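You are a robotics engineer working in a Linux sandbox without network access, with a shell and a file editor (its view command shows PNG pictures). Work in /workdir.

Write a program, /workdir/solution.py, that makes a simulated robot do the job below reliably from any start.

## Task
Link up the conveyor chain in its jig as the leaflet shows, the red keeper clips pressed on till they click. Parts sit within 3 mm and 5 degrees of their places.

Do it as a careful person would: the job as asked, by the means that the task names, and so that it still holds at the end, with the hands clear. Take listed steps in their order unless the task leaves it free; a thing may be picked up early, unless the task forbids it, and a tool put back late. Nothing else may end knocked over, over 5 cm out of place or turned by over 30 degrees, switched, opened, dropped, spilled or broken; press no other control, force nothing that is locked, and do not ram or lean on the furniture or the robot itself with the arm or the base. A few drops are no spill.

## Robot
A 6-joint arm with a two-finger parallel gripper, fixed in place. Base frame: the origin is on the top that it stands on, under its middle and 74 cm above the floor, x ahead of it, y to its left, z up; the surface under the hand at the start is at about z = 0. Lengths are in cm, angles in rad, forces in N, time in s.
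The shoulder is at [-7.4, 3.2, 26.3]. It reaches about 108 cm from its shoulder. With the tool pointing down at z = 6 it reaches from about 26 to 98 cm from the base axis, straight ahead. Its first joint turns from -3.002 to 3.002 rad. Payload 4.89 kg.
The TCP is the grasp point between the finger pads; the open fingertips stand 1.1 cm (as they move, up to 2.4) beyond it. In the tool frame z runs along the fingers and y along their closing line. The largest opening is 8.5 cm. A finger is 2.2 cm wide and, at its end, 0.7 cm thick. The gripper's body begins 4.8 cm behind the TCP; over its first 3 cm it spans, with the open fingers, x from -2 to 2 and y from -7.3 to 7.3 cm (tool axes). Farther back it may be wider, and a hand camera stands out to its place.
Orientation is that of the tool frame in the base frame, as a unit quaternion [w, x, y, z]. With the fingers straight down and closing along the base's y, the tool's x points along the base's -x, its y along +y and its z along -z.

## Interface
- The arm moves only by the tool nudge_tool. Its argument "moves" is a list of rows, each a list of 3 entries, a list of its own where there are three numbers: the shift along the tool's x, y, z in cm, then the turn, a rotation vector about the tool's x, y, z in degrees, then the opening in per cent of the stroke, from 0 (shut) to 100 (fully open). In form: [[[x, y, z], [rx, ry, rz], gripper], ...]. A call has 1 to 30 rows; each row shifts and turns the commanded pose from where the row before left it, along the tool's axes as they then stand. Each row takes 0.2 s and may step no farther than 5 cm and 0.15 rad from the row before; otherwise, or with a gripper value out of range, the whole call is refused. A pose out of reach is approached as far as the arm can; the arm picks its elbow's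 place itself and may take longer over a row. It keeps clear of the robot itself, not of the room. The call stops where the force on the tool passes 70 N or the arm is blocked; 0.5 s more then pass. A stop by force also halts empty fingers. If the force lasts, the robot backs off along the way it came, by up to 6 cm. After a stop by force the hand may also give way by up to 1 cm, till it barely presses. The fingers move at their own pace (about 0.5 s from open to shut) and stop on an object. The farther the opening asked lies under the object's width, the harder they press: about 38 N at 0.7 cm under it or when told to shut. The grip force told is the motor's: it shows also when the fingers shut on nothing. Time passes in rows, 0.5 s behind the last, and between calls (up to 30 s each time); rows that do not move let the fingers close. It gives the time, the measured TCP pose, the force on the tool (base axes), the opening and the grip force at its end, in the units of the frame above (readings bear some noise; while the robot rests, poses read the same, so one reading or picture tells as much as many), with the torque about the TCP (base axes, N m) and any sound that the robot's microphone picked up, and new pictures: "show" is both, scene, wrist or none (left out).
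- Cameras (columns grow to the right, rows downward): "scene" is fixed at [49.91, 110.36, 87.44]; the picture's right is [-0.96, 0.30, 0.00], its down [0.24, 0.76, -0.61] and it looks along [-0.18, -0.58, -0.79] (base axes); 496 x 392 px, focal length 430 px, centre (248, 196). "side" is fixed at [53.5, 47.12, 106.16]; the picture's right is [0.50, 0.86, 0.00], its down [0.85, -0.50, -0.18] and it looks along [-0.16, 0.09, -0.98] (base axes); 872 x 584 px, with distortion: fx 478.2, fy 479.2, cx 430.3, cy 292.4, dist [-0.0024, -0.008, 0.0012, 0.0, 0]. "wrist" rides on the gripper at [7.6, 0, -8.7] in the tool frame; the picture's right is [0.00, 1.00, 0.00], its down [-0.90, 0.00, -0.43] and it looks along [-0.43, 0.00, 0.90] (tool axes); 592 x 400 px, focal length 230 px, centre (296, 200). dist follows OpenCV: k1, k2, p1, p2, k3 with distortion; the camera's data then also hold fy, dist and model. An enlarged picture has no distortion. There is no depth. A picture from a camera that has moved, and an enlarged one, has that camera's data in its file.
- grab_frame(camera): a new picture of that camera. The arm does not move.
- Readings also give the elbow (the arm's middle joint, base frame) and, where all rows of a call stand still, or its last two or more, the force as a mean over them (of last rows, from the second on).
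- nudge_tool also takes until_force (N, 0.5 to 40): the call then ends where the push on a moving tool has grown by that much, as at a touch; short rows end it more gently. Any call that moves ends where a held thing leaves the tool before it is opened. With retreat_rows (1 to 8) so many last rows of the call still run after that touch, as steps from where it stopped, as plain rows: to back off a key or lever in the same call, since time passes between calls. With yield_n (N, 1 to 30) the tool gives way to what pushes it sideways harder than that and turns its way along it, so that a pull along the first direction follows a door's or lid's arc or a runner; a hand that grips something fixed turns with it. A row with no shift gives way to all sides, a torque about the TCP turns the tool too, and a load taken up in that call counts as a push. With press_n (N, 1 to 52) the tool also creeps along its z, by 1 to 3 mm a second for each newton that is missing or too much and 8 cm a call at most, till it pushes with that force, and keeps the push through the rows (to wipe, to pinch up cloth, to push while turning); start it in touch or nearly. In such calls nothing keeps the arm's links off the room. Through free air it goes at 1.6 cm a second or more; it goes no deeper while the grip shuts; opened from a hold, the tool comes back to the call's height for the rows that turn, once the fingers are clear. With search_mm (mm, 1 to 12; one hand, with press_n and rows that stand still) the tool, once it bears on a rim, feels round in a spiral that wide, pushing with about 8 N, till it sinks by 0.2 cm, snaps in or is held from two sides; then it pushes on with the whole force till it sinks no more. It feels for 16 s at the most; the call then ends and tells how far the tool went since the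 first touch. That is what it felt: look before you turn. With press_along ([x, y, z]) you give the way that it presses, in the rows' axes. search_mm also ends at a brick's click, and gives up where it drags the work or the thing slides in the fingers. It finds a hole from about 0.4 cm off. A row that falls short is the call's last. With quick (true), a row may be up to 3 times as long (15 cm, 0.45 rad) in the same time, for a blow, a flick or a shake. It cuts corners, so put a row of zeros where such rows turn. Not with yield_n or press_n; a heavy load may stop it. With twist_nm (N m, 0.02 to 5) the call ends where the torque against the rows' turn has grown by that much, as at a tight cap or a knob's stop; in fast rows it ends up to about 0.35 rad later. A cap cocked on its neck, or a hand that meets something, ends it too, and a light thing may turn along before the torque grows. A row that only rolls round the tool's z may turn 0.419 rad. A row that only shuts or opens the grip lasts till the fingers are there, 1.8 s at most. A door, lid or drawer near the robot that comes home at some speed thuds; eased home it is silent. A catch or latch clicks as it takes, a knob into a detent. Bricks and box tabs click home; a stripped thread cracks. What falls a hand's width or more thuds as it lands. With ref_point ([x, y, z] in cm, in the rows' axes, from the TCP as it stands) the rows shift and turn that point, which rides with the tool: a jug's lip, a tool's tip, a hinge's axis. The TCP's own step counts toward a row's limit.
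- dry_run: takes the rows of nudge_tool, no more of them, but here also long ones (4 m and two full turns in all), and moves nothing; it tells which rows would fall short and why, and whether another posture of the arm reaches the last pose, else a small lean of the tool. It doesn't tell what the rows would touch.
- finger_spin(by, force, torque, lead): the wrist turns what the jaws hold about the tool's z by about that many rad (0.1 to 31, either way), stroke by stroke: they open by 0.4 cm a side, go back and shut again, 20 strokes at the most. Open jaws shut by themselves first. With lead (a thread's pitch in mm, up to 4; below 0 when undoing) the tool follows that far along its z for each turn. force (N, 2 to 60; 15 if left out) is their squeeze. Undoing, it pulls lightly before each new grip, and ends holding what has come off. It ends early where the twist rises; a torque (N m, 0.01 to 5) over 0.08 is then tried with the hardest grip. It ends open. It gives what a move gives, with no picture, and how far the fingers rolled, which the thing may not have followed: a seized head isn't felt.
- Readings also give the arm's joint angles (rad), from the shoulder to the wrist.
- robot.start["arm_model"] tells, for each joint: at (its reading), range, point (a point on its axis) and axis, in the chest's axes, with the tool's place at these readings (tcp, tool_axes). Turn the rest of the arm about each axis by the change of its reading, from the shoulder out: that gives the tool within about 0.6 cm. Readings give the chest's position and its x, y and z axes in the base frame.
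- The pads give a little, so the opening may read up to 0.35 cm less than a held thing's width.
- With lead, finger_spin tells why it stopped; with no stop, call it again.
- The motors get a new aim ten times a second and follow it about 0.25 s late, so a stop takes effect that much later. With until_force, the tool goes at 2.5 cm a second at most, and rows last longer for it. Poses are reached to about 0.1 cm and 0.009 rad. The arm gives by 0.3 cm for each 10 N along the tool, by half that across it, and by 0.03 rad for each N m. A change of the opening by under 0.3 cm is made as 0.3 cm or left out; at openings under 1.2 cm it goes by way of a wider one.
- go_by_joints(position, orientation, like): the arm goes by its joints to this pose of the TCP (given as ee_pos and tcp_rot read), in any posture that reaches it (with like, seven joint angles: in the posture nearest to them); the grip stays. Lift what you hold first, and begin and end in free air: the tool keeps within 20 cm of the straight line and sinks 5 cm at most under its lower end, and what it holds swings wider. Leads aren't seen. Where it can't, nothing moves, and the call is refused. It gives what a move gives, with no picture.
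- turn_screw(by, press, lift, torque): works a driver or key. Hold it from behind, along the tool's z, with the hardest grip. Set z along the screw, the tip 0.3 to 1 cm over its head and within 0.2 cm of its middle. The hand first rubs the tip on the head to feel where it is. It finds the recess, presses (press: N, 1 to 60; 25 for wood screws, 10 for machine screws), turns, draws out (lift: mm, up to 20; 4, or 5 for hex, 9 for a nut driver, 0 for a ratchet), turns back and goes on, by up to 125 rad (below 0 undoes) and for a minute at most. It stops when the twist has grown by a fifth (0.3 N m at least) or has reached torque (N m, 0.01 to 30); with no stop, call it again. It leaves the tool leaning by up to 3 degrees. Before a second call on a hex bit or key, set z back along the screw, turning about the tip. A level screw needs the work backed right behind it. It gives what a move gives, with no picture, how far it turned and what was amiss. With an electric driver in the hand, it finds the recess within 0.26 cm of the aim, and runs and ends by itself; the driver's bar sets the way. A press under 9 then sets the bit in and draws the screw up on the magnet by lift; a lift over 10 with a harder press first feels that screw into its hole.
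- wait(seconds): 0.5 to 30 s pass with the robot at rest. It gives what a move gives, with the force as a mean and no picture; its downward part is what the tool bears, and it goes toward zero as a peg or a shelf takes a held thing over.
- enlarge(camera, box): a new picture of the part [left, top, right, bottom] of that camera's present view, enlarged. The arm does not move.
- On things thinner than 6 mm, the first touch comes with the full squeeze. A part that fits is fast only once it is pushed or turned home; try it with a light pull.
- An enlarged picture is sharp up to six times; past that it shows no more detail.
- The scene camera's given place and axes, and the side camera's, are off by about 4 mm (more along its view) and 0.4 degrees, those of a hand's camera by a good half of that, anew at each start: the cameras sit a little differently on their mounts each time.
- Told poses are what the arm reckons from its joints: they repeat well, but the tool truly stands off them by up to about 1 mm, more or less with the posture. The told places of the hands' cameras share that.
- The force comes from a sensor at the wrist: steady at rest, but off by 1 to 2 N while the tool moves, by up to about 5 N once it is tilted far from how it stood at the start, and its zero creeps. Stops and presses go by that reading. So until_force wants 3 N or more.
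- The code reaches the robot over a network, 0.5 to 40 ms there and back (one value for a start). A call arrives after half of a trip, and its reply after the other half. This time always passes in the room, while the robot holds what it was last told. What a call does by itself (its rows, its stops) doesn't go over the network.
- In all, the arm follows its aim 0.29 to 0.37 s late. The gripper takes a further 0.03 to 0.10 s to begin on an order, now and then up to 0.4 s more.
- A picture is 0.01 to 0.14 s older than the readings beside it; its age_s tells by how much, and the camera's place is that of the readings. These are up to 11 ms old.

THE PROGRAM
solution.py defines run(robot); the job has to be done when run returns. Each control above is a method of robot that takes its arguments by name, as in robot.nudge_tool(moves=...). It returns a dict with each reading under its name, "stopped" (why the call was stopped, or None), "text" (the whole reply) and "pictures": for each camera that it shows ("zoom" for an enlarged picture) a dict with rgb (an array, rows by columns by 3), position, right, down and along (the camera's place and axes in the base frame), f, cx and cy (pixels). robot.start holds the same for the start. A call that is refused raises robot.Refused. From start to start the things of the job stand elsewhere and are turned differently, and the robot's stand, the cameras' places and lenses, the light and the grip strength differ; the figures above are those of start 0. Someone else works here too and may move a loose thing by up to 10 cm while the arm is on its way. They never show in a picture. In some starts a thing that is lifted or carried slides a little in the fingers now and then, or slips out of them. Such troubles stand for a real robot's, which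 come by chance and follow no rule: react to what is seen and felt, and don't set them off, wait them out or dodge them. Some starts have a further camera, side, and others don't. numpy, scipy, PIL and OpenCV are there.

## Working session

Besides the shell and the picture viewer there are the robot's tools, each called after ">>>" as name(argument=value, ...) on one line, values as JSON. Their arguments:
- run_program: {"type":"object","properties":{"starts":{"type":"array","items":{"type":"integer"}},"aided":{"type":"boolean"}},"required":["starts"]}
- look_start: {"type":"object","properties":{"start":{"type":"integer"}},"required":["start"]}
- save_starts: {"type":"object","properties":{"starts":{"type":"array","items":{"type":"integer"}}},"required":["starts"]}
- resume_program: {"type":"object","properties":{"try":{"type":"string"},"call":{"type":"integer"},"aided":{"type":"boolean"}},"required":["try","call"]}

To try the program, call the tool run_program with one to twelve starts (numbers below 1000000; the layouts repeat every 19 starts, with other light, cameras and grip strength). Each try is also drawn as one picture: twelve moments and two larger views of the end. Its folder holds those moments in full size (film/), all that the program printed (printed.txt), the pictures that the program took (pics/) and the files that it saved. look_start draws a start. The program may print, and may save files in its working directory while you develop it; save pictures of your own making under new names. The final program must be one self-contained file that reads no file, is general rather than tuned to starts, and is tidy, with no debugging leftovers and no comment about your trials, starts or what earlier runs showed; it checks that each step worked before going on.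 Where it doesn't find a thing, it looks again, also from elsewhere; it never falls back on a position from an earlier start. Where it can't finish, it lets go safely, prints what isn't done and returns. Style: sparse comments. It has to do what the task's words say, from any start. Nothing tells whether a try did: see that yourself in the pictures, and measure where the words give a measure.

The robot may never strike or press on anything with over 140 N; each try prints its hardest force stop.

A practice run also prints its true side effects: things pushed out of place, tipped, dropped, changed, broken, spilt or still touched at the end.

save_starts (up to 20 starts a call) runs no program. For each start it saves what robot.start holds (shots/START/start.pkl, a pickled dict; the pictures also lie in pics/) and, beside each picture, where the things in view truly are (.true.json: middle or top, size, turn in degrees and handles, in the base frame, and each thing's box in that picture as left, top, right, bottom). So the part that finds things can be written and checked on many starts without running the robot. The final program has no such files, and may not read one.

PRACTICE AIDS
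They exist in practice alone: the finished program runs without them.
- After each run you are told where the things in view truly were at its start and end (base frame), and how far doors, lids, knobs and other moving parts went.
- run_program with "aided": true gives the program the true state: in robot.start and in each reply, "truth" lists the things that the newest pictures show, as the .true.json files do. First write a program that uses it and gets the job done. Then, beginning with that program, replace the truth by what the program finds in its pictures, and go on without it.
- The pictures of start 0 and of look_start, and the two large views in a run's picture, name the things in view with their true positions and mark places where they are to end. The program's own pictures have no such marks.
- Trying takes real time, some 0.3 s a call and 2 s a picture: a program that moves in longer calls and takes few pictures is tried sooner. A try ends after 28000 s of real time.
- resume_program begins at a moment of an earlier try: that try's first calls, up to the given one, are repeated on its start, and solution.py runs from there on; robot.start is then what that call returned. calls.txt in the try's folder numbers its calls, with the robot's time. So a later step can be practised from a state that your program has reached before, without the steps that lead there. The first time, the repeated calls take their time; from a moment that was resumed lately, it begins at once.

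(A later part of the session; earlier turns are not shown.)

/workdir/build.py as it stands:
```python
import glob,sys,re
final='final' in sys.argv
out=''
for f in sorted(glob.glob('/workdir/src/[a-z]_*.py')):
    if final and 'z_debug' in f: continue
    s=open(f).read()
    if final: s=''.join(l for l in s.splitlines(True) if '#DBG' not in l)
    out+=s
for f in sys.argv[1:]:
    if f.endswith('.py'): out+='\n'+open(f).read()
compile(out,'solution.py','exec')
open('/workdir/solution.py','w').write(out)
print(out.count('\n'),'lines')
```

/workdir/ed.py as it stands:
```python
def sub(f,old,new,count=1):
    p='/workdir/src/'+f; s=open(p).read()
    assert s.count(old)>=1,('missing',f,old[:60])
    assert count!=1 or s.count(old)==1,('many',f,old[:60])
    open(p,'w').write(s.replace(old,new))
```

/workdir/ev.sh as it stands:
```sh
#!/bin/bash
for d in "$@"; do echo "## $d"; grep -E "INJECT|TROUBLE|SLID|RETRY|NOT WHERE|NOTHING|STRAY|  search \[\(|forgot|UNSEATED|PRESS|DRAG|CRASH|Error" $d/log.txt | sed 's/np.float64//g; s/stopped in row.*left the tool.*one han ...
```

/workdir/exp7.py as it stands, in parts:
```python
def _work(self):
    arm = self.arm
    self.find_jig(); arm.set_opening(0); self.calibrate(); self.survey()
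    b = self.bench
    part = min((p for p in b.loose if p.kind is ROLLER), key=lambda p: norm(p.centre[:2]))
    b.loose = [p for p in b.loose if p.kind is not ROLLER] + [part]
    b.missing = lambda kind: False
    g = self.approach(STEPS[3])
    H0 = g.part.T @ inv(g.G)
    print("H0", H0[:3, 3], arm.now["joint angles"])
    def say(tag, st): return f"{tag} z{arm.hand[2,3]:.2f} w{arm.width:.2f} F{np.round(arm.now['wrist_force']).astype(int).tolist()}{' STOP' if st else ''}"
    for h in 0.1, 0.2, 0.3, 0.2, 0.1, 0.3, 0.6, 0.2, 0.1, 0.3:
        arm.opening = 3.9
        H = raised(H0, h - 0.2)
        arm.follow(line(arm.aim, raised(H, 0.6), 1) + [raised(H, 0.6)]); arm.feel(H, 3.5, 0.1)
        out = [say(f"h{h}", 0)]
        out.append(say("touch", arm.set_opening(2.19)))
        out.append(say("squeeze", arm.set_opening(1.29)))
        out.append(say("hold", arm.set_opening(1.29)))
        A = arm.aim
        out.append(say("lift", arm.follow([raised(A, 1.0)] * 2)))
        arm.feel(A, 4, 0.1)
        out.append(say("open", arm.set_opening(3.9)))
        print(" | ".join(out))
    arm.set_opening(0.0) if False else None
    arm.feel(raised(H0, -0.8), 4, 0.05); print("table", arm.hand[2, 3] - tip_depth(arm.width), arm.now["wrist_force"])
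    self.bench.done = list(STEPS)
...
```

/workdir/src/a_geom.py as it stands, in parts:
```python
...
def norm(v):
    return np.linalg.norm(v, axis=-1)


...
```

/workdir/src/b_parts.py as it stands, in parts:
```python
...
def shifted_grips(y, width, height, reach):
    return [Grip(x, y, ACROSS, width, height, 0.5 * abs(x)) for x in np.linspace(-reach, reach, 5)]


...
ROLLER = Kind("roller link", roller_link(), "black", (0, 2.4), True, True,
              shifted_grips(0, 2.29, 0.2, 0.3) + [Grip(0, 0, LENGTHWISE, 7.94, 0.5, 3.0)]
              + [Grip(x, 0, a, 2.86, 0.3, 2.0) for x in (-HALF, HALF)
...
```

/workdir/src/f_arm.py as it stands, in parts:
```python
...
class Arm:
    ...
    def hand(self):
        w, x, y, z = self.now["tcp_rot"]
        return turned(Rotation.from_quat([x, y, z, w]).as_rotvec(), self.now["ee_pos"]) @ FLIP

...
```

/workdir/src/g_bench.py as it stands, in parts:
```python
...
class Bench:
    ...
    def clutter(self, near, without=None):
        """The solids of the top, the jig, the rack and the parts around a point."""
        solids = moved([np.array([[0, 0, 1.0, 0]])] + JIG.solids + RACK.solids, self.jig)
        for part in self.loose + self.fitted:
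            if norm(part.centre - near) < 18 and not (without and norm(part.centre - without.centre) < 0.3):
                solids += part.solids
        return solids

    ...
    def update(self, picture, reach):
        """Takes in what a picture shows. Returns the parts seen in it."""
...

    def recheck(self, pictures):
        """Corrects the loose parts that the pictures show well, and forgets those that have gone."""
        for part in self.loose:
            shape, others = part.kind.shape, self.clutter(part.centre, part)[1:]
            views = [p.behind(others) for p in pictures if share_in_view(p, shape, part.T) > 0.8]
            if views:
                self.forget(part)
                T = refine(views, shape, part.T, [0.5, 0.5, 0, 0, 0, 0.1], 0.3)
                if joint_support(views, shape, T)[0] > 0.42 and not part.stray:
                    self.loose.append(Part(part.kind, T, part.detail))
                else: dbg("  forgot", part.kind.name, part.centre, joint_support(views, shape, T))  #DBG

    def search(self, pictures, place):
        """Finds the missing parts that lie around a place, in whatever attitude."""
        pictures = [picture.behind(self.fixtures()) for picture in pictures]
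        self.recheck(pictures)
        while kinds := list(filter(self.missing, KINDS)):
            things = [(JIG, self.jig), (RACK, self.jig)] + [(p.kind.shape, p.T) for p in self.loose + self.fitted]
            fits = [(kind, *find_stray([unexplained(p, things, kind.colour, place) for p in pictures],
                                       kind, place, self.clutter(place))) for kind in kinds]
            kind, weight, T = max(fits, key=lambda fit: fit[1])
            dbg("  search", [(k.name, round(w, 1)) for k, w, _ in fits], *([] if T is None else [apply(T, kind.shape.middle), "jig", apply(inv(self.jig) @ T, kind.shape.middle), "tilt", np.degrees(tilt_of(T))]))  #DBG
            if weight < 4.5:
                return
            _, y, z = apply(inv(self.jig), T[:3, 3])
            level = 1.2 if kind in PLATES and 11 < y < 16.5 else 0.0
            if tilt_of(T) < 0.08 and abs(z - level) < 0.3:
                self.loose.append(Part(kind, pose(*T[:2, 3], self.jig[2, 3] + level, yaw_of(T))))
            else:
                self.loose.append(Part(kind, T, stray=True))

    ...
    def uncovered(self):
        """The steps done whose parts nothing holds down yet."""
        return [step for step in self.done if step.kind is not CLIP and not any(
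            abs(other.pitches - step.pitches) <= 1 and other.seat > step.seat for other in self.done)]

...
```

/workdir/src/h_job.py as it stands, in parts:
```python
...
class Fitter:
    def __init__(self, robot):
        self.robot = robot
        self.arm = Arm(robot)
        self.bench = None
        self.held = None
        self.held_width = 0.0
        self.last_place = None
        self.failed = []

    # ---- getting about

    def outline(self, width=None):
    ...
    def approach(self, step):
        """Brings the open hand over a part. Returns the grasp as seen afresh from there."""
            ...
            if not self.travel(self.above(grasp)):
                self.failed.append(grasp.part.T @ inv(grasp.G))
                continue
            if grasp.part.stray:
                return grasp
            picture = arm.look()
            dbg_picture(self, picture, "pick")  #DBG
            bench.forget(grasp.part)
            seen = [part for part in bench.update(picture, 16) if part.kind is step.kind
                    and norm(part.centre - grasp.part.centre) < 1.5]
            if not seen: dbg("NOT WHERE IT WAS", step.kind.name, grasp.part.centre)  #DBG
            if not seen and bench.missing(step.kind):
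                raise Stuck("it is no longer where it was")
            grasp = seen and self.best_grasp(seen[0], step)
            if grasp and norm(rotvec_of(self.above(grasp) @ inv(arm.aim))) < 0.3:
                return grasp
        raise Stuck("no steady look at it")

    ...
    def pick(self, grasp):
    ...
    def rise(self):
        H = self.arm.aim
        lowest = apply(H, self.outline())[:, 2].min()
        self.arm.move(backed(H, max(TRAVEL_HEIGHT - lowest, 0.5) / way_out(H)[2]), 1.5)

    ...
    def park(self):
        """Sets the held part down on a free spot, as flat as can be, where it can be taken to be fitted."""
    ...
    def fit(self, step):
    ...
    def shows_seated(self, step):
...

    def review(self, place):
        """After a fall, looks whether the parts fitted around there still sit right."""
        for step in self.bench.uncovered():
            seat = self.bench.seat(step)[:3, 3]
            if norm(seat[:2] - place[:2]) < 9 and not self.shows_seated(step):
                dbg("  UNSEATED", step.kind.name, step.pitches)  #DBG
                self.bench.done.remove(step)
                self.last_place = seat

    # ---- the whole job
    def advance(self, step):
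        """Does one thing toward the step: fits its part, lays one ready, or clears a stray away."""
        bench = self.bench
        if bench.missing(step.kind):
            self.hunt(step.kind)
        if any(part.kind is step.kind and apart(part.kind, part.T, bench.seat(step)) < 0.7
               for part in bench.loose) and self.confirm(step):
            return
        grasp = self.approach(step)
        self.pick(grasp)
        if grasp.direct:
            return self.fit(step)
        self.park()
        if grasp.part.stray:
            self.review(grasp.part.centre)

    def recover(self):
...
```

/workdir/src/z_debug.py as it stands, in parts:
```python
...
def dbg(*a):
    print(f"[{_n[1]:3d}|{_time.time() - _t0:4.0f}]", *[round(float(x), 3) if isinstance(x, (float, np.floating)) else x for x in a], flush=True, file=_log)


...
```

>>> run_program(starts=[106,111])

```text
start 106: the program ran to its end; ended at 146 s after 98 calls; force stops 10, the hardest at 70 N; side effects: roller link2 is still touched; picture: runs/027_start106/film.png
truly, at the start (base frame, cm): wide pin link middle [76.8, -12.6, 2.1], turned -75.0 degrees; wide side plate middle [65.5, -41.0, 1.4], turned -180.0 degrees; narrow pin link middle [87.7, -18.9, 2.1], turned 89.0 degrees; narrow side plate middle [55.1, -39.1, 1.4], turned -178.0 degrees; wide pin link middle [87.2, -28.1, 2.1], turned -177.0 degrees; wide side plate middle [44.4, -41.6, 1.4], turned 175.0 degrees; black roller link middle [19.1, -45.5, 1.2], turned -9.0 degrees; black roller link middle [49.7, -17.2, 1.2], turned 98.0 degrees; black roller link middle [35.7, 3.2, 1.2], turned -92.0 degrees; black roller link middle [29.9, -39.3, 1.2], turned -76.0 degrees; yellow vee carrier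 middle [85.6, -35.9, 1.2], turned 96.0 degrees; yellow vee carrier middle [24.0, -52.1, 1.2], turned 122.0 degrees; red keeper clip middle [78.1, -23.6, 0.5], turned 162.0 degrees; red keeper clip middle [56.7, -17.6, 0.5], turned -91.0 degrees; red keeper clip middle [67.7, -20.9, 0.5], turned -179.0 degrees; leaflet middle [54.3, -56.9, 13.3], turned -177.0 degrees
truly, at the end (base frame, cm): wide pin link middle [76.8, -12.6, 2.1], turned -75.0 degrees; wide side plate middle [65.5, -41.0, 1.4], turned -180.0 degrees; narrow pin link middle [87.7, -18.9, 2.1], turned 89.0 degrees; narrow side plate middle [55.1, -39.1, 1.4], turned -178.0 degrees; wide pin link middle [87.2, -28.1, 2.1], turned -177.0 degrees; wide side plate middle [44.4, -41.6, 1.4], turned 175.0 degrees; black roller link middle [19.1, -45.5, 1.2], turned -9.0 degrees; black roller link middle [49.7, -17.2, 1.2], turned 98.0 degrees; black roller link middle [35.6, 3.1, 15.5], turned -92.0 degrees; black roller link middle [29.9, -39.3, 1.2], turned -76.0 degrees; yellow vee carrier middle [85.6, -35.9, 1.2], turned 96.0 degrees; yellow vee carrier middle [24.0, -52.1, 1.2], turned 122.0 degrees; red keeper clip middle [78.1, -23.6, 0.5], turned 162.0 degrees; red keeper clip middle [56.7, -17.6, 0.5], turned -91.0 degrees; red keeper clip middle [67.7, -20.9, 0.5], turned -179.0 degrees
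H0 [35.712  3.359  2.602] [-0.354, 0.005, 0.0, 2.702, 2.71, 1.571, 1.241]
h0.1 z2.44 w3.89 F[0, 0, 1] | touch z2.41 w2.28 F[0, 0, -3] | squeeze z2.42 w2.28 F[0, 0, 0] | hold z2.41 w2.28 F[0, 0, 0] | lift z3.47 w2.28 F[0, 0, -3] | open z2.41 w3.84 F[0, 0, 0]
h0.2 z2.59 w3.84 F[0, 1, 0] | touch z2.65 w2.28 F[1, 2, 17] | squeeze z2.91 w2.23 F[4, 0, 2] STOP | hold z2.72 w2.23 F[1, 0, 0] STOP | lift z3.69 w2.23 F[0, 0, -3] | open z2.69 w3.89 F[0, 0, 0]
h0.3 z2.70 w3.89 F[0, 0, 0] | touch z2.71 w2.23 F[-1, 0, 2] | squeeze z2.75 w2.23 F[0, 0, 0] | hold z2.72 w2.23 F[0, 0, 0] STOP | lift z3.70 w2.23 F[0, 0, -3] | open z2.69 w3.89 F[0, 0, 0]
h0.2 z2.61 w3.89 F[0, 0, 0] | touch z2.67 w2.23 F[1, 0, 1] | squeeze z2.68 w2.23 F[5, 0, 2] STOP | hold z2.68 w2.23 F[1, 0, 0] STOP | lift z2.72 w2.23 F[1, 0, 1] STOP | open z2.67 w3.91 F[0, 0, 0]
h0.1 z2.46 w3.89 F[0, 0, 0] | touch z2.42 w2.28 F[0, 0, -2] | squeeze z2.41 w2.28 F[0, 1, 7] | hold z2.44 w2.28 F[0, 0, 0] | lift z3.43 w2.28 F[0, 0, -2] | open z2.55 w3.84 F[0, 0, 1]
h0.3 z2.76 w3.84 F[0, 0, 0] | touch z2.71 w2.23 F[0, 1, 3] | squeeze z2.72 w2.23 F[-2, 2, 10] | hold z2.72 w2.23 F[2, 1, 0] | lift z3.79 w2.23 F[0, 0, -3] | open z2.72 w3.89 F[0, 0, 0]
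h0.6 z3.06 w3.89 F[0, 0, 0] | touch z3.06 w2.23 F[-1, 1, 2] | squeeze z3.05 w2.23 F[0, 1, 0] | hold z3.05 w2.23 F[0, 0, 0] | lift z4.03 w2.23 F[0, 1, -3] | open z3.08 w3.91 F[0, 0, 0]
Stopped: stopped in row 1: the force on the tool passed its limit at 70 N (the readings are from after the stop); the commanded pose is now the measured one
Not done: the narrow pin link at 0 pitches from the jig's middle
Not done: the wide pin link at -2 pitches from the jig's middle
Not done: the wide pin link at 2 pitches from the jig's middle
Not done: the roller link at -1 pitches from the jig's middle
Not done: the roller link at 1 pitches from the jig's middle
Not done: the roller link at -3 pitches from the jig's middle
Not done: the roller link at 3 pitches from the jig's middle
Not done: the vee carrier at -2 pitches from the jig's middle
Not done: the vee carrier at 2 pitches from the jig's middle
Not done: the narrow side plate at 0 pitches from the jig's middle
Not done: the wide side plate at -2 pitches from the jig's middle
Not done: the wide side plate at 2 pitches from the jig's middle
Not done: the keeper clip at 0 pitches from the jig's middle
Not done: the keeper clip at -2 pitches from the jig's middle
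Not done: the keeper clip at 2 pitches from the jig's middle

start 111: the program ran to its end; ended at 188 s after 116 calls; force stops 6, the hardest at 70 N; side effects: none; picture: runs/027_start111/film.png
truly, at the start (base frame, cm): wide pin link middle [82.5, -25.8, 2.1], turned -127.0 degrees; wide side plate middle [65.1, -40.7, 1.4], turned -176.0 degrees; narrow pin link middle [69.7, -16.8, 2.1], turned 142.0 degrees; narrow side plate middle [55.0, -39.8, 1.4], turned 180.0 degrees; wide pin link middle [82.2, -37.4, 2.1], turned -172.0 degrees; wide side plate middle [44.3, -41.7, 1.4], turned 175.0 degrees; black roller link middle [18.0, -41.3, 1.2], turned 93.0 degrees; black roller link middle [44.4, -17.9, 1.2], turned -144.0 degrees; black roller link middle [29.0, -21.9, 1.2], turned 105.0 degrees; black roller link middle [32.3, -40.4, 1.2], turned -158.0 degrees; yellow vee carrier middle [76.0, -52.2, 1.2], turned -76.0 degrees; yellow vee carrier middle [24.4, -32.2, 1.2], turned 40.0 degrees; red keeper clip middle [59.9, -13.7, 0.5], turned -3.0 degrees; red keeper clip middle [28.4, -10.1, 0.5], turned -27.0 degrees; red keeper clip middle [74.4, -8.5, 0.5], turned 36.0 degrees; leaflet middle [48.3, -60.8, 13.3], turned 179.0 degrees
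truly, at the end (base frame, cm): wide pin link middle [82.5, -25.8, 2.1], turned -127.0 degrees; wide side plate middle [65.1, -40.7, 1.4], turned -176.0 degrees; narrow pin link middle [69.7, -16.8, 2.1], turned 142.0 degrees; narrow side plate middle [55.0, -39.8, 1.4], turned 180.0 degrees; wide pin link middle [82.2, -37.4, 2.1], turned -172.0 degrees; wide side plate middle [44.3, -41.7, 1.4], turned 175.0 degrees; black roller link middle [18.0, -41.3, 1.2], turned 93.0 degrees; black roller link middle [44.4, -17.9, 1.2], turned -144.0 degrees; black roller link middle [29.1, -22.1, 1.2], turned 105.0 degrees; black roller link middle [32.3, -40.4, 1.2], turned -158.0 degrees; yellow vee carrier middle [76.0, -52.2, 1.2], turned -76.0 degrees; yellow vee carrier middle [24.4, -32.2, 1.2], turned 40.0 degrees; red keeper clip middle [59.9, -13.7, 0.5], turned -3.0 degrees; red keeper clip middle [28.4, -10.1, 0.5], turned -27.0 degrees; red keeper clip middle [74.4, -8.5, 0.5], turned 36.0 degrees; leaflet middle [48.3, -60.8, 13.3], turned 179.0 degrees
H0 [ 28.98  -21.831   2.645] [-1.192, 0.047, 0.0, 2.651, 2.697, 1.573, 0.134]
h0.1 z2.57 w3.88 F[0, -1, 0] | touch z2.56 w2.27 F[0, 0, -1] | squeeze z2.55 w2.27 F[0, 0, 0] | hold z2.53 w2.27 F[0, -1, 0] | lift z3.58 w2.27 F[0, -1, -3] | open z2.59 w3.85 F[0, -1, 0]
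h0.2 z2.66 w3.85 F[0, -1, 0] | touch z2.67 w2.25 F[0, -1, -1] | squeeze z2.69 w2.25 F[1, -1, 0] | hold z2.72 w2.25 F[0, 0, -1] STOP | lift z3.67 w2.25 F[0, 0, -3] | open z2.71 w3.92 F[0, 0, 0]
h0.3 z2.72 w3.92 F[0, 0, 0] | touch z2.72 w2.25 F[0, -1, 0] | squeeze z2.71 w2.25 F[1, -2, 1] | hold z2.75 w2.25 F[1, 0, 0] | lift z3.65 w2.25 F[0, 0, -2] | open z2.72 w3.92 F[0, 0, 0]
h0.2 z2.64 w3.92 F[0, -1, 0] | touch z2.66 w2.25 F[0, -1, 0] | squeeze z2.85 w2.25 F[1, -3, 1] STOP | hold z2.80 w2.25 F[1, -1, 1] STOP | lift z2.68 w2.25 F[0, -1, 0] STOP | open z2.70 w3.92 F[0, 0, 0]
h0.1 z2.61 w3.92 F[0, -1, 0] | touch z2.66 w2.25 F[0, -1, 1] | squeeze z2.66 w2.25 F[-1, 1, 3] | hold z2.66 w2.25 F[-1, 0, 7] | lift z3.59 w2.25 F[0, 0, -3] | open z2.61 w3.92 F[0, 0, 0]
h0.3 z2.74 w3.92 F[0, 0, 0] | touch z2.74 w2.25 F[0, -1, 0] | squeeze z2.73 w2.25 F[0, 0, 0] | hold z2.74 w2.25 F[0, -1, -1] | lift z3.75 w2.25 F[0, 0, -3] | open z2.82 w3.92 F[0, 0, 0]
h0.6 z3.06 w3.92 F[1, 0, 0] | touch z3.05 w2.25 F[0, 0, 1] | squeeze z3.05 w2.25 F[1, -1, 0] | hold z3.04 w2.25 F[0, 0, 0] | lift z3.99 w2.25 F[0, -1, -2] | open z3.03 w3.92 F[0, 0, 0]
h0.2 z2.61 w3.92 F[0, 0, 0] | touch z2.65 w2.25 F[0, 0, 2] | squeeze z2.82 w2.25 F[1, -2, 2] STOP | hold z2.77 w2.25 F[0, -1, 0] STOP | lift z3.67 w2.25 F[0, -1, -2] | open z2.77 w3.92 F[1, -1, 0]
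h0.1 z2.55 w3.92 F[0, 0, 0] | touch z2.55 w2.27 F[0, 0, 2] | squeeze z2.53 w2.27 F[0, 0, 0] | hold z2.54 w2.27 F[0, 0, 0] | lift z3.54 w2.27 F[0, 0, -3] | open z2.51 w3.85 F[0, -1, 0]
h0.3 z2.72 w3.85 F[0, 0, 1] | touch z2.72 w2.25 F[0, 0, 2] | squeeze z2.71 w2.25 F[0, 0, 0] | hold z2.71 w2.25 F[0, -1, 0] | lift z3.71 w2.25 F[0, -1, -3] | open z2.72 w3.92 F[0, 0, 0]
table 0.004076923076922867 [0.1, -0.3, 0.0]
The chain is linked up and its three clips are on.
```

```bash
cd /workdir && python - <<'E'
from ed import sub
sub('b_parts.py','shifted_grips(0, 2.29, 0.2, 0.3)','shifted_grips(0, 2.29, 0.55, 0.3)')
s=open('exp7.py').read()
s=s.replace('0.1, 0.2, 0.3, 0.2, 0.1, 0.3, 0.6, 0.2, 0.1, 0.3','0.55, 0.4, 0.45, 0.55, 0.7, 0.55, 0.4, 0.65, 0.5, 0.55').replace('h - 0.2','h - 0.55').replace('''print(" | ".join(out))''','''print(out[0], "|", out[2], "|", out[3], "STOPS" * any("STOP" in o for o in out))''')
open('exp7.py','w').write(s)
E
python build.py exp7.py
```

```text
1947 lines
```

>>> run_program(starts=[106,111])

```text
start 106: the program ran to its end; ended at 184 s after 116 calls; force stops 0; side effects: none; picture: runs/028_start106/film.png
truly, at the start (base frame, cm): wide pin link middle [76.8, -12.6, 2.1], turned -75.0 degrees; wide side plate middle [65.5, -41.0, 1.4], turned -180.0 degrees; narrow pin link middle [87.7, -18.9, 2.1], turned 89.0 degrees; narrow side plate middle [55.1, -39.1, 1.4], turned -178.0 degrees; wide pin link middle [87.2, -28.1, 2.1], turned -177.0 degrees; wide side plate middle [44.4, -41.6, 1.4], turned 175.0 degrees; black roller link middle [19.1, -45.5, 1.2], turned -9.0 degrees; black roller link middle [49.7, -17.2, 1.2], turned 98.0 degrees; black roller link middle [35.7, 3.2, 1.2], turned -92.0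 degrees; black roller link middle [29.9, -39.3, 1.2], turned -76.0 degrees; yellow vee carrier middle [85.6, -35.9, 1.2], turned 96.0 degrees; yellow vee carrier middle [24.0, -52.1, 1.2], turned 122.0 degrees; red keeper clip middle [78.1, -23.6, 0.5], turned 162.0 degrees; red keeper clip middle [56.7, -17.6, 0.5], turned -91.0 degrees; red keeper clip middle [67.7, -20.9, 0.5], turned -179.0 degrees; leaflet middle [54.3, -56.9, 13.3], turned -177.0 degrees
truly, at the end (base frame, cm): wide pin link middle [76.8, -12.6, 2.1], turned -75.0 degrees; wide side plate middle [65.5, -41.0, 1.4], turned -180.0 degrees; narrow pin link middle [87.7, -18.9, 2.1], turned 89.0 degrees; narrow side plate middle [55.1, -39.1, 1.4], turned -178.0 degrees; wide pin link middle [87.2, -28.1, 2.1], turned -177.0 degrees; wide side plate middle [44.4, -41.6, 1.4], turned 175.0 degrees; black roller link middle [19.1, -45.5, 1.2], turned -9.0 degrees; black roller link middle [49.7, -17.2, 1.2], turned 98.0 degrees; black roller link middle [35.7, 3.3, 1.2], turned -92.0 degrees; black roller link middle [29.9, -39.3, 1.2], turned -76.0 degrees; yellow vee carrier middle [85.6, -35.9, 1.2], turned 96.0 degrees; yellow vee carrier middle [24.0, -52.1, 1.2], turned 122.0 degrees; red keeper clip middle [78.1, -23.6, 0.5], turned 162.0 degrees; red keeper clip middle [56.7, -17.6, 0.5], turned -91.0 degrees; red keeper clip middle [67.7, -20.9, 0.5], turned -179.0 degrees
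H0 [35.707  3.358  2.949] [-0.353, -0.019, 0.0, 2.697, 2.677, 1.573, 1.239]
h0.55 z2.92 w3.89 F[0, 0, 0] | squeeze z2.93 w2.23 F[1, -1, 0] | hold z2.88 w2.23 F[1, 0, 0] 
h0.4 z2.78 w3.91 F[0, 0, 0] | squeeze z2.79 w2.23 F[-1, 0, 1] | hold z2.78 w2.23 F[1, 0, 0] 
h0.45 z2.84 w3.89 F[0, 0, 0] | squeeze z2.83 w2.23 F[0, 0, 0] | hold z2.84 w2.23 F[0, 1, 0] 
h0.55 z2.97 w3.89 F[0, 0, 0] | squeeze z2.94 w2.23 F[-1, 1, 7] | hold z2.93 w2.23 F[0, 0, 0] 
h0.7 z3.03 w3.91 F[0, 0, 0] | squeeze z3.12 w2.23 F[1, 0, 0] | hold z3.07 w2.23 F[1, 0, 1] 
h0.55 z2.96 w3.91 F[0, 0, 0] | squeeze z2.95 w2.23 F[0, 1, 0] | hold z2.93 w2.23 F[1, 0, 0] 
h0.4 z2.80 w3.91 F[0, 0, 0] | squeeze z2.81 w2.23 F[-1, 0, 0] | hold z2.77 w2.23 F[-3, 2, 14] 
h0.65 z3.03 w3.89 F[0, 0, 0] | squeeze z3.05 w2.23 F[0, 1, 0] | hold z3.02 w2.23 F[-1, 1, 0] 
h0.5 z2.87 w3.91 F[0, 0, 0] | squeeze z2.87 w2.23 F[1, 0, 0] | hold z2.84 w2.23 F[1, 0, 0] 
h0.55 z2.94 w3.89 F[0, 0, 1] | squeeze z2.95 w2.23 F[1, 0, 0] | hold z2.91 w2.23 F[0, 0, 0] 
table -0.02723076923076917 [-0.3, 0.4, 0.4]
The chain is linked up and its three clips are on.

start 111: the program ran to its end; ended at 204 s after 119 calls; force stops 0; side effects: none; picture: runs/028_start111/film.png
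truly, at the start (base frame, cm): wide pin link middle [82.5, -25.8, 2.1], turned -127.0 degrees; wide side plate middle [65.1, -40.7, 1.4], turned -176.0 degrees; narrow pin link middle [69.7, -16.8, 2.1], turned 142.0 degrees; narrow side plate middle [55.0, -39.8, 1.4], turned 180.0 degrees; wide pin link middle [82.2, -37.4, 2.1], turned -172.0 degrees; wide side plate middle [44.3, -41.7, 1.4], turned 175.0 degrees; black roller link middle [18.0, -41.3, 1.2], turned 93.0 degrees; black roller link middle [44.4, -17.9, 1.2], turned -144.0 degrees; black roller link middle [29.0, -21.9, 1.2], turned 105.0 degrees; black roller link middle [32.3, -40.4, 1.2], turned -158.0 degrees; yellow vee carrier middle [76.0, -52.2, 1.2], turned -76.0 degrees; yellow vee carrier middle [24.4, -32.2, 1.2], turned 40.0 degrees; red keeper clip middle [59.9, -13.7, 0.5], turned -3.0 degrees; red keeper clip middle [28.4, -10.1, 0.5], turned -27.0 degrees; red keeper clip middle [74.4, -8.5, 0.5], turned 36.0 degrees; leaflet middle [48.3, -60.8, 13.3], turned 179.0 degrees
truly, at the end (base frame, cm): wide pin link middle [82.5, -25.8, 2.1], turned -127.0 degrees; wide side plate middle [65.1, -40.7, 1.4], turned -176.0 degrees; narrow pin link middle [69.7, -16.8, 2.1], turned 142.0 degrees; narrow side plate middle [55.0, -39.8, 1.4], turned 180.0 degrees; wide pin link middle [82.2, -37.4, 2.1], turned -172.0 degrees; wide side plate middle [44.3, -41.7, 1.4], turned 175.0 degrees; black roller link middle [18.0, -41.3, 1.2], turned 93.0 degrees; black roller link middle [44.4, -17.9, 1.2], turned -144.0 degrees; black roller link middle [29.1, -22.0, 1.2], turned 105.0 degrees; black roller link middle [32.3, -40.4, 1.2], turned -158.0 degrees; yellow vee carrier middle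 [76.0, -52.2, 1.2], turned -76.0 degrees; yellow vee carrier middle [24.4, -32.2, 1.2], turned 40.0 degrees; red keeper clip middle [59.9, -13.7, 0.5], turned -3.0 degrees; red keeper clip middle [28.4, -10.1, 0.5], turned -27.0 degrees; red keeper clip middle [74.4, -8.5, 0.5], turned 36.0 degrees; leaflet middle [48.3, -60.8, 13.3], turned 179.0 degrees
H0 [ 29.022 -21.857   2.97 ] [-1.192, 0.031, 0.0, 2.653, 2.69, 1.571, 0.136]
h0.55 z2.95 w3.88 F[0, 0, 0] | squeeze z2.94 w2.25 F[0, 0, 0] | hold z2.92 w2.25 F[0, 0, 0] 
h0.4 z2.79 w3.92 F[0, -1, 1] | squeeze z2.78 w2.25 F[0, 0, 0] | hold z2.77 w2.25 F[0, -1, 0] 
h0.45 z2.89 w3.92 F[0, -1, 0] | squeeze z2.89 w2.25 F[0, 0, 0] | hold z2.88 w2.25 F[0, -1, 0] 
h0.55 z3.00 w3.92 F[0, -1, 0] | squeeze z2.99 w2.25 F[0, -1, 0] | hold z2.99 w2.25 F[0, 0, 0] 
h0.7 z3.05 w3.92 F[0, -1, 0] | squeeze z3.03 w2.25 F[-1, 1, 3] | hold z3.02 w2.25 F[0, 0, 0] 
h0.55 z2.94 w3.92 F[0, 0, 0] | squeeze z2.93 w2.25 F[0, -1, 0] | hold z2.90 w2.25 F[0, 0, 0] 
h0.4 z2.85 w3.92 F[0, 0, 0] | squeeze z2.83 w2.25 F[-1, 0, 0] | hold z2.84 w2.25 F[0, 0, -1] 
h0.65 z3.02 w3.92 F[0, 0, 0] | squeeze z3.00 w2.25 F[0, -1, 0] | hold z2.98 w2.25 F[0, 0, 0] 
h0.5 z2.88 w3.92 F[0, 0, 0] | squeeze z2.85 w2.25 F[-1, 4, 16] | hold z2.86 w2.25 F[0, 0, 0] 
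h0.55 z3.04 w3.92 F[0, 0, 0] | squeeze z3.04 w2.25 F[0, 0, 0] | hold z3.03 w2.25 F[0, -1, 0] 
table -0.00592307692307692 [0.1, -0.4, 0.1]
The chain is linked up and its three clips are on.
```

```bash
cd /workdir && grep -l UNSEATED runs/*/log.txt; grep -c "NOT WHERE" runs/02[3-6]*/log.txt | grep -v ":0"; cp -r src old/src_c && python - <<'E'
from ed import sub
sub('g_bench.py','''    def recheck(self, pictures):
        """Corrects the loose parts that the pictures show well, and forgets those that have gone."""
        for part in self.loose:
            shape, others = part.kind.shape, self.clutter(part.centre, part)[1:]
''','''    def recheck(self, pictures, parts):
        """Corrects those of the parts that the pictures show well, and forgets those that have gone."""
        for part in parts:
            shape, others = part.kind.shape, self.clutter(part.centre, part)[1:]
''')
sub('g_bench.py','self.recheck(pictures)','self.recheck(pictures, self.loose)')
sub('g_bench.py','abs(z - level) < 0.3','abs(z - level) < 0.2')
sub('h_job.py','''            seen = [part for part in bench.update(picture, 16) if part.kind is step.kind
                    and norm(part.centre - grasp.part.centre) < 1.5]
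''','''            if all(norm(part.centre - grasp.part.centre) > 2.2 for part in bench.update(picture, 16)):
                dbg("  UNRECOGNISED", step.kind.name, grasp.part.centre)  #DBG
                bench.recheck([picture], [grasp.part])
            seen = [part for part in bench.loose if part.kind is step.kind
                    and norm(part.centre - grasp.part.centre) < 1.5]
''')
sub('h_job.py','''    def review(self, place):
        """After a fall, looks whether the parts fitted around there still sit right."""
        for step in self.bench.uncovered():
            seat = self.bench.seat(step)[:3, 3]
            if norm(seat[:2] - place[:2]) < 9 and not self.shows_seated(step):
                dbg("  UNSEATED", step.kind.name, step.pitches)  #DBG
                self.bench.done.remove(step)
                self.last_place = seat
''','''    def review(self):
        """Looks at the parts fitted where something went wrong. Returns whether they all still sit right."""
        for step in self.bench.uncovered():
            seat = self.bench.seat(step)[:3, 3]
            if any(norm(seat[:2] - place[:2]) < 9 for place in self.upsets) and not self.shows_seated(step):
                dbg("  UNSEATED", step.kind.name, step.pitches)  #DBG
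                self.bench.done.remove(step)
                self.last_place = seat
                return False
        self.upsets = []
        return True
''')
sub('h_job.py','''        grasp = self.approach(step)
        self.pick(grasp)
        if grasp.direct:
            return self.fit(step)
        self.park()
        if grasp.part.stray:
            self.review(grasp.part.centre)
''','''        if not any(part.stray for part in bench.loose) and not self.review():
            return
        grasp = self.approach(step)
        self.pick(grasp)
        if grasp.part.stray:
            self.upsets.append(grasp.part.centre)
        if grasp.direct:
            self.fit(step)
        else:
            self.park()
''')
sub('h_job.py','''            self.held = None
        self.rise()
        if self.held:
            self.park()
''','''            self.held = None
            self.upsets.append(self.last_place)
        self.upsets.append(self.arm.hand[:3, 3])
        self.rise()
        if self.held:
            self.park()
''')
sub('h_job.py','''        self.failed = []
''','''        self.failed = []
        self.upsets = []
''')
E
sed -i 's/|NOT WHERE|/|NOT WHERE|UNRECOG|/' ev.sh; sed -n '/def approach/,/def pushes/p' src/h_job.py
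```

```text
runs/023_start22/log.txt:16
runs/023_start25/log.txt:1
runs/026_start101/log.txt:1
runs/026_start102/log.txt:1
    def approach(self, step):
        """Brings the open hand over a part. Returns the grasp as seen afresh from there."""
        arm, bench = self.arm, self.bench
        for _ in range(4):
            grasp = self.choose(step)
            if not grasp:
                for part in bench.loose:
                    if part.kind is step.kind:
                        bench.forget(part)
                        self.last_place = part.centre
                        if self.push(part, step):
                            break
                raise Stuck("none found that can be picked up")
            self.last_place = grasp.part.centre
            arm.opening = grasp.opening
            if not self.travel(self.above(grasp)):
                self.failed.append(grasp.part.T @ inv(grasp.G))
                continue
            if grasp.part.stray:
                return grasp
            picture = arm.look()
            dbg_picture(self, picture, "pick")  #DBG
            bench.forget(grasp.part)
            if all(norm(part.centre - grasp.part.centre) > 2.2 for part in bench.update(picture, 16)):
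                dbg("  UNRECOGNISED", step.kind.name, grasp.part.centre)  #DBG
                bench.recheck([picture], [grasp.part])
            seen = [part for part in bench.loose if part.kind is step.kind
                    and norm(part.centre - grasp.part.centre) < 1.5]
            if not seen: dbg("NOT WHERE IT WAS", step.kind.name, grasp.part.centre)  #DBG
            if not seen and bench.missing(step.kind):
                raise Stuck("it is no longer where it was")
            grasp = seen and self.best_grasp(seen[0], step)
            if grasp and norm(rotvec_of(self.above(grasp) @ inv(arm.aim))) < 0.3:
                return grasp
        raise Stuck("no steady look at it")

    def pushes(self, part, step):
```

```bash
cd /workdir && python - <<'E'
from ed import sub
sub('h_job.py','grasp.part.centre) > 2.2 for part in bench.update','grasp.part.centre) > 4 for part in bench.update')
E
rm -f runs/01*/*.pkl; python build.py exp5.py
```

```text
1962 lines
```

>>> run_program(starts=[112,113,114,115,116,117])

```text
start 112: the program ran to its end; ended at 1153 s after 648 calls; force stops 0; side effects: none; picture: runs/029_start112/film.png
truly, at the start (base frame, cm): wide pin link middle [20.3, 34.3, 2.1], turned -146.0 degrees; wide side plate middle [-1.0, 44.0, 1.4], turned 91.0 degrees; narrow pin link middle [24.0, 20.6, 2.1], turned -71.0 degrees; narrow side plate middle [0.4, 54.6, 1.4], turned 91.0 degrees; wide pin link middle [8.3, 26.7, 2.1], turned -109.0 degrees; wide side plate middle [-1.2, 65.2, 1.4], turned 91.0 degrees; black roller link middle [33.6, 74.5, 1.2], turned -132.0 degrees; black roller link middle [23.8, 75.6, 1.2], turned 161.0 degrees; black roller link middle [22.7, 91.4, 1.2], turned 144.0 degrees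; black roller link middle [3.1, 88.3, 1.2], turned -140.0 degrees; yellow vee carrier middle [-3.3, 26.6, 1.2], turned 131.0 degrees; yellow vee carrier middle [-7.2, 83.9, 1.2], turned 45.0 degrees; red keeper clip middle [38.0, 49.4, 0.5], turned 96.0 degrees; red keeper clip middle [24.8, 53.8, 0.5], turned -102.0 degrees; red keeper clip middle [-1.4, 74.3, 0.5], turned 15.0 degrees
truly, at the end (base frame, cm): wide pin link middle [11.3, 44.9, 2.9], turned 90.0 degrees; wide side plate middle [11.3, 44.8, 3.8], turned 90.0 degrees; narrow pin link middle [12.6, 55.0, 2.9], turned -90.0 degrees; narrow side plate middle [12.5, 55.0, 3.8], turned 90.0 degrees; wide pin link middle [11.3, 65.2, 2.9], turned 90.0 degrees; wide side plate middle [11.3, 65.2, 3.8], turned 90.0 degrees; black roller link middle [12.5, 60.1, 2.4], turned -89.0 degrees; black roller link middle [12.6, 49.9, 2.4], turned -90.0 degrees; black roller link middle [12.5, 70.3, 2.4], turned 90.0 degrees; black roller link middle [12.5, 39.8, 2.4], turned -90.0 degrees; yellow vee carrier middle [8.8, 65.2, 2.4], turned 89.0 degrees; yellow vee carrier middle [8.8, 44.9, 2.4], turned 90.0 degrees; red keeper clip middle [12.6, 44.9, 4.5], turned 90.0 degrees; red keeper clip middle [12.6, 55.0, 4.5], turned -90.0 degrees; red keeper clip middle [12.5, 65.2, 4.5], turned -90.0 degrees; leaflet middle [-20.3, 49.8, 13.3], turned 91.0 degrees
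roller link: injected drop
roller link: stopped in row 6: the held thing left the tool
roller link: the grip missed
roller link: stopped in row 4: the held thing left the tool
keeper clip: stopped in row 6: the held thing left the tool
keeper clip: stopped in row 10: the held thing left the tool
The chain is linked up and its three clips are on.

start 113: the program ran to its end; ended at 1595 s after 775 calls; force stops 0; side effects: none; picture: runs/029_start113/film.png
truly, at the start (base frame, cm): wide pin link middle [22.1, -26.4, 2.1], turned -9.0 degrees; wide side plate middle [41.6, -44.4, 1.4], turned -96.0 degrees; narrow pin link middle [8.3, -41.8, 2.1], turned -130.0 degrees; narrow side plate middle [41.4, -55.2, 1.4], turned -86.0 degrees; wide pin link middle [8.2, -28.7, 2.1], turned -84.0 degrees; wide side plate middle [40.8, -65.0, 1.4], turned -87.0 degrees; black roller link middle [19.2, -84.2, 1.2], turned -72.0 degrees; black roller link middle [23.1, -94.2, 1.2], turned -79.0 degrees; black roller link middle [16.7, -70.1, 1.2], turned -50.0 degrees; black roller link middle [35.0, -95.5, 1.2], turned 53.0 degrees; yellow vee carrier middle [38.7, -20.9, 1.2], turned -81.0 degrees; yellow vee carrier middle [47.9, -81.2, 1.2], turned -171.0 degrees; red keeper clip middle [15.9, -60.7, 0.5], turned -126.0 degrees; red keeper clip middle [20.0, -47.1, 0.5], turned -81.0 degrees; red keeper clip middle [34.1, -84.1, 0.5], turned -38.0 degrees; leaflet middle [61.0, -53.4, 13.3], turned -91.0 degrees
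truly, at the end (base frame, cm): wide pin link middle [28.7, -44.8, 2.9], turned -90.0 degrees; wide side plate middle [28.7, -65.2, 3.8], turned -90.0 degrees; narrow pin link middle [27.5, -55.0, 2.9], turned -90.0 degrees; narrow side plate middle [27.5, -55.0, 3.8], turned 90.0 degrees; wide pin link middle [28.7, -65.2, 2.9], turned -90.0 degrees; wide side plate middle [28.7, -44.8, 3.8], turned -90.0 degrees; black roller link middle [27.5, -60.1, 2.4], turned 90.0 degrees; black roller link middle [27.5, -39.7, 2.4], turned -91.0 degrees; black roller link middle [27.5, -49.9, 2.4], turned -90.0 degrees; black roller link middle [27.5, -70.3, 2.4], turned 90.0 degrees; yellow vee carrier middle [31.2, -44.7, 2.4], turned -90.0 degrees; yellow vee carrier middle [31.2, -65.1, 2.4], turned -90.0 degrees; red keeper clip middle [27.5, -55.0, 4.5], turned -90.0 degrees; red keeper clip middle [27.5, -44.8, 4.5], turned -90.0 degrees; red keeper clip middle [27.5, -65.2, 4.5], turned -90.0 degrees; leaflet middle [61.0, -53.4, 13.3], turned -91.0 degrees
narrow pin link: none found that can be picked up
narrow pin link: injected drop
wide pin link: none found that can be picked up
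roller link: it is no longer where it was
roller link: injected drop
roller link: injected drop
roller link: none found that can be picked up
roller link: stopped in row 8: the held thing left the tool
roller link: stopped in row 5: the held thing left the tool
roller link: injected drop
wide side plate: injected drop
The chain is linked up and its three clips are on.

start 114: the program ran to its end; ended at 1852 s after 859 calls; force stops 0; side effects: none; picture: runs/029_start114/film.png
truly, at the start (base frame, cm): wide pin link middle [40.3, 24.8, 2.1], turned 160.0 degrees; wide side plate middle [9.3, 44.2, 1.4], turned 96.0 degrees; narrow pin link middle [30.6, 37.2, 2.1], turned 59.0 degrees; narrow side plate middle [10.2, 55.0, 1.4], turned 90.0 degrees; wide pin link middle [5.9, 24.4, 2.1], turned -95.0 degrees; wide side plate middle [9.0, 65.5, 1.4], turned 90.0 degrees; black roller link middle [32.7, 85.9, 1.2], turned -165.0 degrees; black roller link middle [39.4, 62.5, 1.2], turned 39.0 degrees; black roller link middle [41.1, 71.9, 1.2], turned 173.0 degrees; black roller link middle [6.5, 75.8, 1.2], turned -158.0 degrees; yellow vee carrier middle [16.3, 29.4, 1.2], turned -134.0 degrees; yellow vee carrier middle [31.8, 75.7, 1.2], turned -75.0 degrees; red keeper clip middle [32.4, 52.6, 0.5], turned 24.0 degrees; red keeper clip middle [38.3, 35.3, 0.5], turned 83.0 degrees; red keeper clip middle [20.5, 82.3, 0.5], turned 45.0 degrees; leaflet middle [-11.0, 54.6, 13.3], turned 89.0 degrees
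truly, at the end (base frame, cm): wide pin link middle [21.3, 44.9, 2.9], turned 90.0 degrees; wide side plate middle [21.3, 44.9, 3.8], turned 90.0 degrees; narrow pin link middle [22.6, 55.0, 2.9], turned 90.0 degrees; narrow side plate middle [22.6, 55.0, 3.8], turned 90.0 degrees; wide pin link middle [21.3, 65.2, 2.9], turned 90.0 degrees; wide side plate middle [21.3, 65.2, 3.8], turned 90.0 degrees; black roller link middle [22.5, 70.3, 2.4], turned -89.0 degrees; black roller link middle [22.5, 49.9, 2.4], turned 90.0 degrees; black roller link middle [22.5, 39.8, 2.4], turned 90.0 degrees; black roller link middle [22.6, 60.1, 2.4], turned 90.0 degrees; yellow vee carrier middle [18.8, 44.9, 2.4], turned 90.0 degrees; yellow vee carrier middle [18.9, 65.2, 2.4], turned 90.0 degrees; red keeper clip middle [22.6, 55.0, 4.5], turned 90.0 degrees; red keeper clip middle [22.5, 44.9, 4.5], turned 90.0 degrees; red keeper clip middle [22.6, 65.2, 4.5], turned 90.0 degrees; leaflet middle [-11.0, 54.6, 13.3], turned 89.0 degrees
wide pin link: none found that can be picked up
wide pin link: injected drop
roller link: injected drop
roller link: injected drop
roller link: stopped in row 7: the arm was blocked (forearm on something outside)
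roller link: stopped in row 8: the arm was blocked (forearm on something outside)
roller link: none found that can be picked up
roller link: injected drop
vee carrier: injected drop
narrow side plate: injected drop
narrow side plate: the fingers met something on the way down
wide side plate: injected drop
keeper clip: injected drop
The chain is linked up and its three clips are on.

start 115: the program ran to its end; ended at 1421 s after 698 calls; force stops 0; side effects: none; picture: runs/029_start115/film.png
truly, at the start (base frame, cm): wide pin link middle [46.6, 11.0, 2.1], turned 100.0 degrees; wide side plate middle [60.5, -2.5, 1.4], turned -45.0 degrees; narrow pin link middle [31.9, -10.3, 2.1], turned -147.0 degrees; narrow side plate middle [67.0, -10.7, 1.4], turned -45.0 degrees; wide pin link middle [30.2, -22.9, 2.1], turned -157.0 degrees; wide side plate middle [75.3, -17.3, 1.4], turned -45.0 degrees; black roller link middle [54.9, -50.1, 1.2], turned 33.0 degrees; black roller link middle [72.3, -41.6, 1.2], turned 170.0 degrees; black roller link middle [52.4, -29.8, 1.2], turned -69.0 degrees; black roller link middle [91.1, -44.9, 1.2], turned 55.0 degrees; yellow vee carrier middle [54.4, 16.6, 1.2], turned -166.0 degrees; yellow vee carrier middle [84.8, -27.2, 1.2], turned 68.0 degrees; red keeper clip middle [54.4, -38.6, 0.5], turned 34.0 degrees; red keeper clip middle [67.0, -50.0, 0.5], turned 174.0 degrees; red keeper clip middle [72.7, -6.9, 0.5], turned -65.0 degrees
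truly, at the end (base frame, cm): wide pin link middle [52.0, -11.4, 2.9], turned -45.0 degrees; wide side plate middle [66.4, -25.8, 3.8], turned -45.0 degrees; narrow pin link middle [58.3, -19.5, 2.9], turned -45.0 degrees; narrow side plate middle [58.3, -19.5, 3.8], turned 135.0 degrees; wide pin link middle [66.4, -25.8, 2.9], turned -45.0 degrees; wide side plate middle [52.0, -11.4, 3.8], turned -45.0 degrees; black roller link middle [47.6, -8.7, 2.4], turned 135.0 degrees; black roller link middle [61.9, -23.1, 2.4], turned 136.0 degrees; black roller link middle [54.7, -15.9, 2.4], turned 135.0 degrees; black roller link middle [69.1, -30.2, 2.4], turned -45.0 degrees; yellow vee carrier middle [53.7, -9.7, 2.4], turned -45.0 degrees; yellow vee carrier middle [68.1, -24.0, 2.4], turned -45.0 degrees; red keeper clip middle [58.3, -19.5, 4.5], turned 135.0 degrees; red keeper clip middle [51.2, -12.3, 4.5], turned 135.0 degrees; red keeper clip middle [65.5, -26.7, 4.5], turned -45.0 degrees; leaflet middle [81.2, 3.4, 13.3], turned -45.0 degrees
narrow pin link: injected drop
wide pin link: none found that can be picked up
roller link: injected drop
roller link: it is caught
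roller link: none found that can be picked up
narrow side plate: the grip missed
wide side plate: injected drop
wide side plate: it is caught
keeper clip: injected drop
The chain is linked up and its three clips are on.

start 116: the program ran to its end; ended at 1702 s after 777 calls; force stops 0; side effects: none; picture: runs/029_start116/film.png
truly, at the start (base frame, cm): wide pin link middle [46.1, -31.8, 2.1], turned 110.0 degrees; wide side plate middle [44.5, 1.0, 1.4], turned 0.0 degrees; narrow pin link middle [20.6, -3.7, 2.1], turned 60.0 degrees; narrow side plate middle [56.5, -0.5, 1.4], turned -1.0 degrees; wide pin link middle [29.0, -5.8, 2.1], turned -106.0 degrees; wide side plate middle [65.5, 1.0, 1.4], turned 0.0 degrees; black roller link middle [69.1, -29.7, 1.2], turned -18.0 degrees; black roller link middle [60.2, -23.5, 1.2], turned -70.0 degrees; black roller link middle [91.0, -12.9, 1.2], turned 124.0 degrees; black roller link middle [93.2, 4.1, 1.2], turned -17.0 degrees; yellow vee carrier middle [43.7, -20.7, 1.2], turned 66.0 degrees; yellow vee carrier middle [85.2, -3.5, 1.2], turned -102.0 degrees; red keeper clip middle [34.7, -18.2, 0.5], turned -24.0 degrees; red keeper clip middle [71.2, -22.1, 0.5], turned -9.0 degrees; red keeper clip middle [70.6, -38.8, 0.5], turned -148.0 degrees
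truly, at the end (base frame, cm): wide pin link middle [44.9, -11.3, 2.9], turned 0.0 degrees; wide side plate middle [44.9, -11.3, 3.8], turned 0.0 degrees; narrow pin link middle [55.0, -12.5, 2.9], turned -180.0 degrees; narrow side plate middle [55.0, -12.5, 3.8], turned 0.0 degrees; wide pin link middle [65.2, -11.3, 2.9], turned 0.0 degrees; wide side plate middle [65.2, -11.3, 3.8], turned 0.0 degrees; black roller link middle [60.1, -12.5, 2.4], turned 0.0 degrees; black roller link middle [49.9, -12.6, 2.4], turned -180.0 degrees; black roller link middle [39.8, -12.5, 2.4], turned 180.0 degrees; black roller link middle [70.3, -12.5, 2.4], turned 0.0 degrees; yellow vee carrier middle [44.9, -8.9, 2.4], turned 0.0 degrees; yellow vee carrier middle [65.2, -8.8, 2.4], turned 180.0 degrees; red keeper clip middle [44.9, -12.6, 4.5], turned 0.0 degrees; red keeper clip middle [55.0, -12.5, 4.5], turned 0.0 degrees; red keeper clip middle [65.2, -12.5, 4.5], turned 0.0 degrees; leaflet middle [63.4, 17.2, 13.3], turned -1.0 degrees
narrow pin link: injected drop
narrow pin link: stopped in row 8: the held thing left the tool
wide pin link: stopped in row 6: the held thing left the tool
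roller link: injected drop
roller link: injected drop
roller link: stopped in row 6: the held thing left the tool
vee carrier: injected drop
vee carrier: stopped in row 4: the held thing left the tool
wide side plate: injected drop
keeper clip: injected drop
keeper clip: injected drop
The chain is linked up and its three clips are on.

start 117: the simulator could not run this start; take another
```

```bash
cd /workdir; grep -B7 -A3 "was blocked" runs/029_start114/log.txt | sed 's/np.float64//g' | cut -c1-230 | head -40; grep -l "was blocked" runs/*/log.txt; W=130 ./ev.sh runs/029* | grep -E "UNSEAT|UNRECOG|CRASH|NOT WH|RETRY|PRESS|##"
```

```text
[173| 763]    call 23 {'until_force': 5} t 574.0 hand [15.24 61.6   4.58] F [-0.5  0.2  0. ] w 4.0  {}
[174| 764]    call 7 {'until_force': 3.5} t 576.0 hand [15.13 61.67  3.85] F [-0.5  0.2  0.2] w 4.0  {}
[176| 766]   gripped 2.4 34.9 off [ 0.043  0.017 -0.054] [-0.6, 0.2, 0.1]
[177| 768]    call 1 {'until_force': 10} t 580.5 hand [15.12 61.67  4.02] F [-0.4  0.7 -0.6] w 2.4  {}
[178| 771]    call 12 {'until_force': 10} t 584.3 hand [15.14 61.73  7.48] F [-0.7  0.5 -2.6] w 2.4  {}
[179| 773]    picture 46 sight
[179| 774]   in hand [-0.079 -0.03   0.188] [-0.004 -0.055  0.258] share 0.691
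[182| 782]    call 12 {'until_force': 4} t 593.1 hand [38.15 61.38  5.81] F [-2.6  2.  -3.1] w 2.4 stopped in row 7: the arm was blocked (forearm on something  {}
[182| 782] TROUBLE roller link stopped in row 7: the arm was blocked (forearm on something outside); the commanded pose is now the measured one hand [38.15 61.38  5.81] jig [  6.359 -15.538   5.688]
[183| 785]    picture 47 sight
[183| 785]   in hand [ 0.074  0.014 -0.06 ] [-0.05   0.209 -0.11 ] share 0.711
[186| 794]    call 13 {'until_force': 4} t 600.6 hand [38.18 61.26  5.65] F [-2.9  2.  -2.8] w 2.4 stopped in row 8: the arm was blocked (forearm on something  {}
[186| 794] TROUBLE roller link stopped in row 8: the arm was blocked (forearm on something outside); the commanded pose is now the measured one hand [38.18 61.26  5.65] jig [  6.238 -15.568   5.528]
[187| 797]    picture 48 sight
[187| 798]   in hand [ 0.009 -0.034 -0.002] [ 0.098 -0.151  0.016] share 0.718
[190| 814]    call 13 {'until_force': 4} t 613.9 hand [41.47 63.21  3.84] F [-0.9  1.4  0.9] w 2.4  {}
runs/016_start32/log.txt
runs/016_start34/log.txt
runs/016_start44/log.txt
runs/029_start114/log.txt
## runs/029_start112
395 PRESS
## runs/029_start113
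134 UNRECOGNISED roller link [ 16.626 -70.142 1.14 ]
134 NOT WHERE IT WAS roller link [ 16.626 -70.142 1.14 ]
515 PRESS
## runs/029_start114
579 PRESS
## runs/029_start115
447 PRESS
479 PRESS
## runs/029_start116
113 UNRECOGNISED wide pin link [ 46.641 -30.565 2.069]
113 NOT WHERE IT WAS wide pin link [ 46.641 -30.565 2.069]
114 NOT WHERE IT WAS wide pin link [ 51.915 -34.883 2.069]
```

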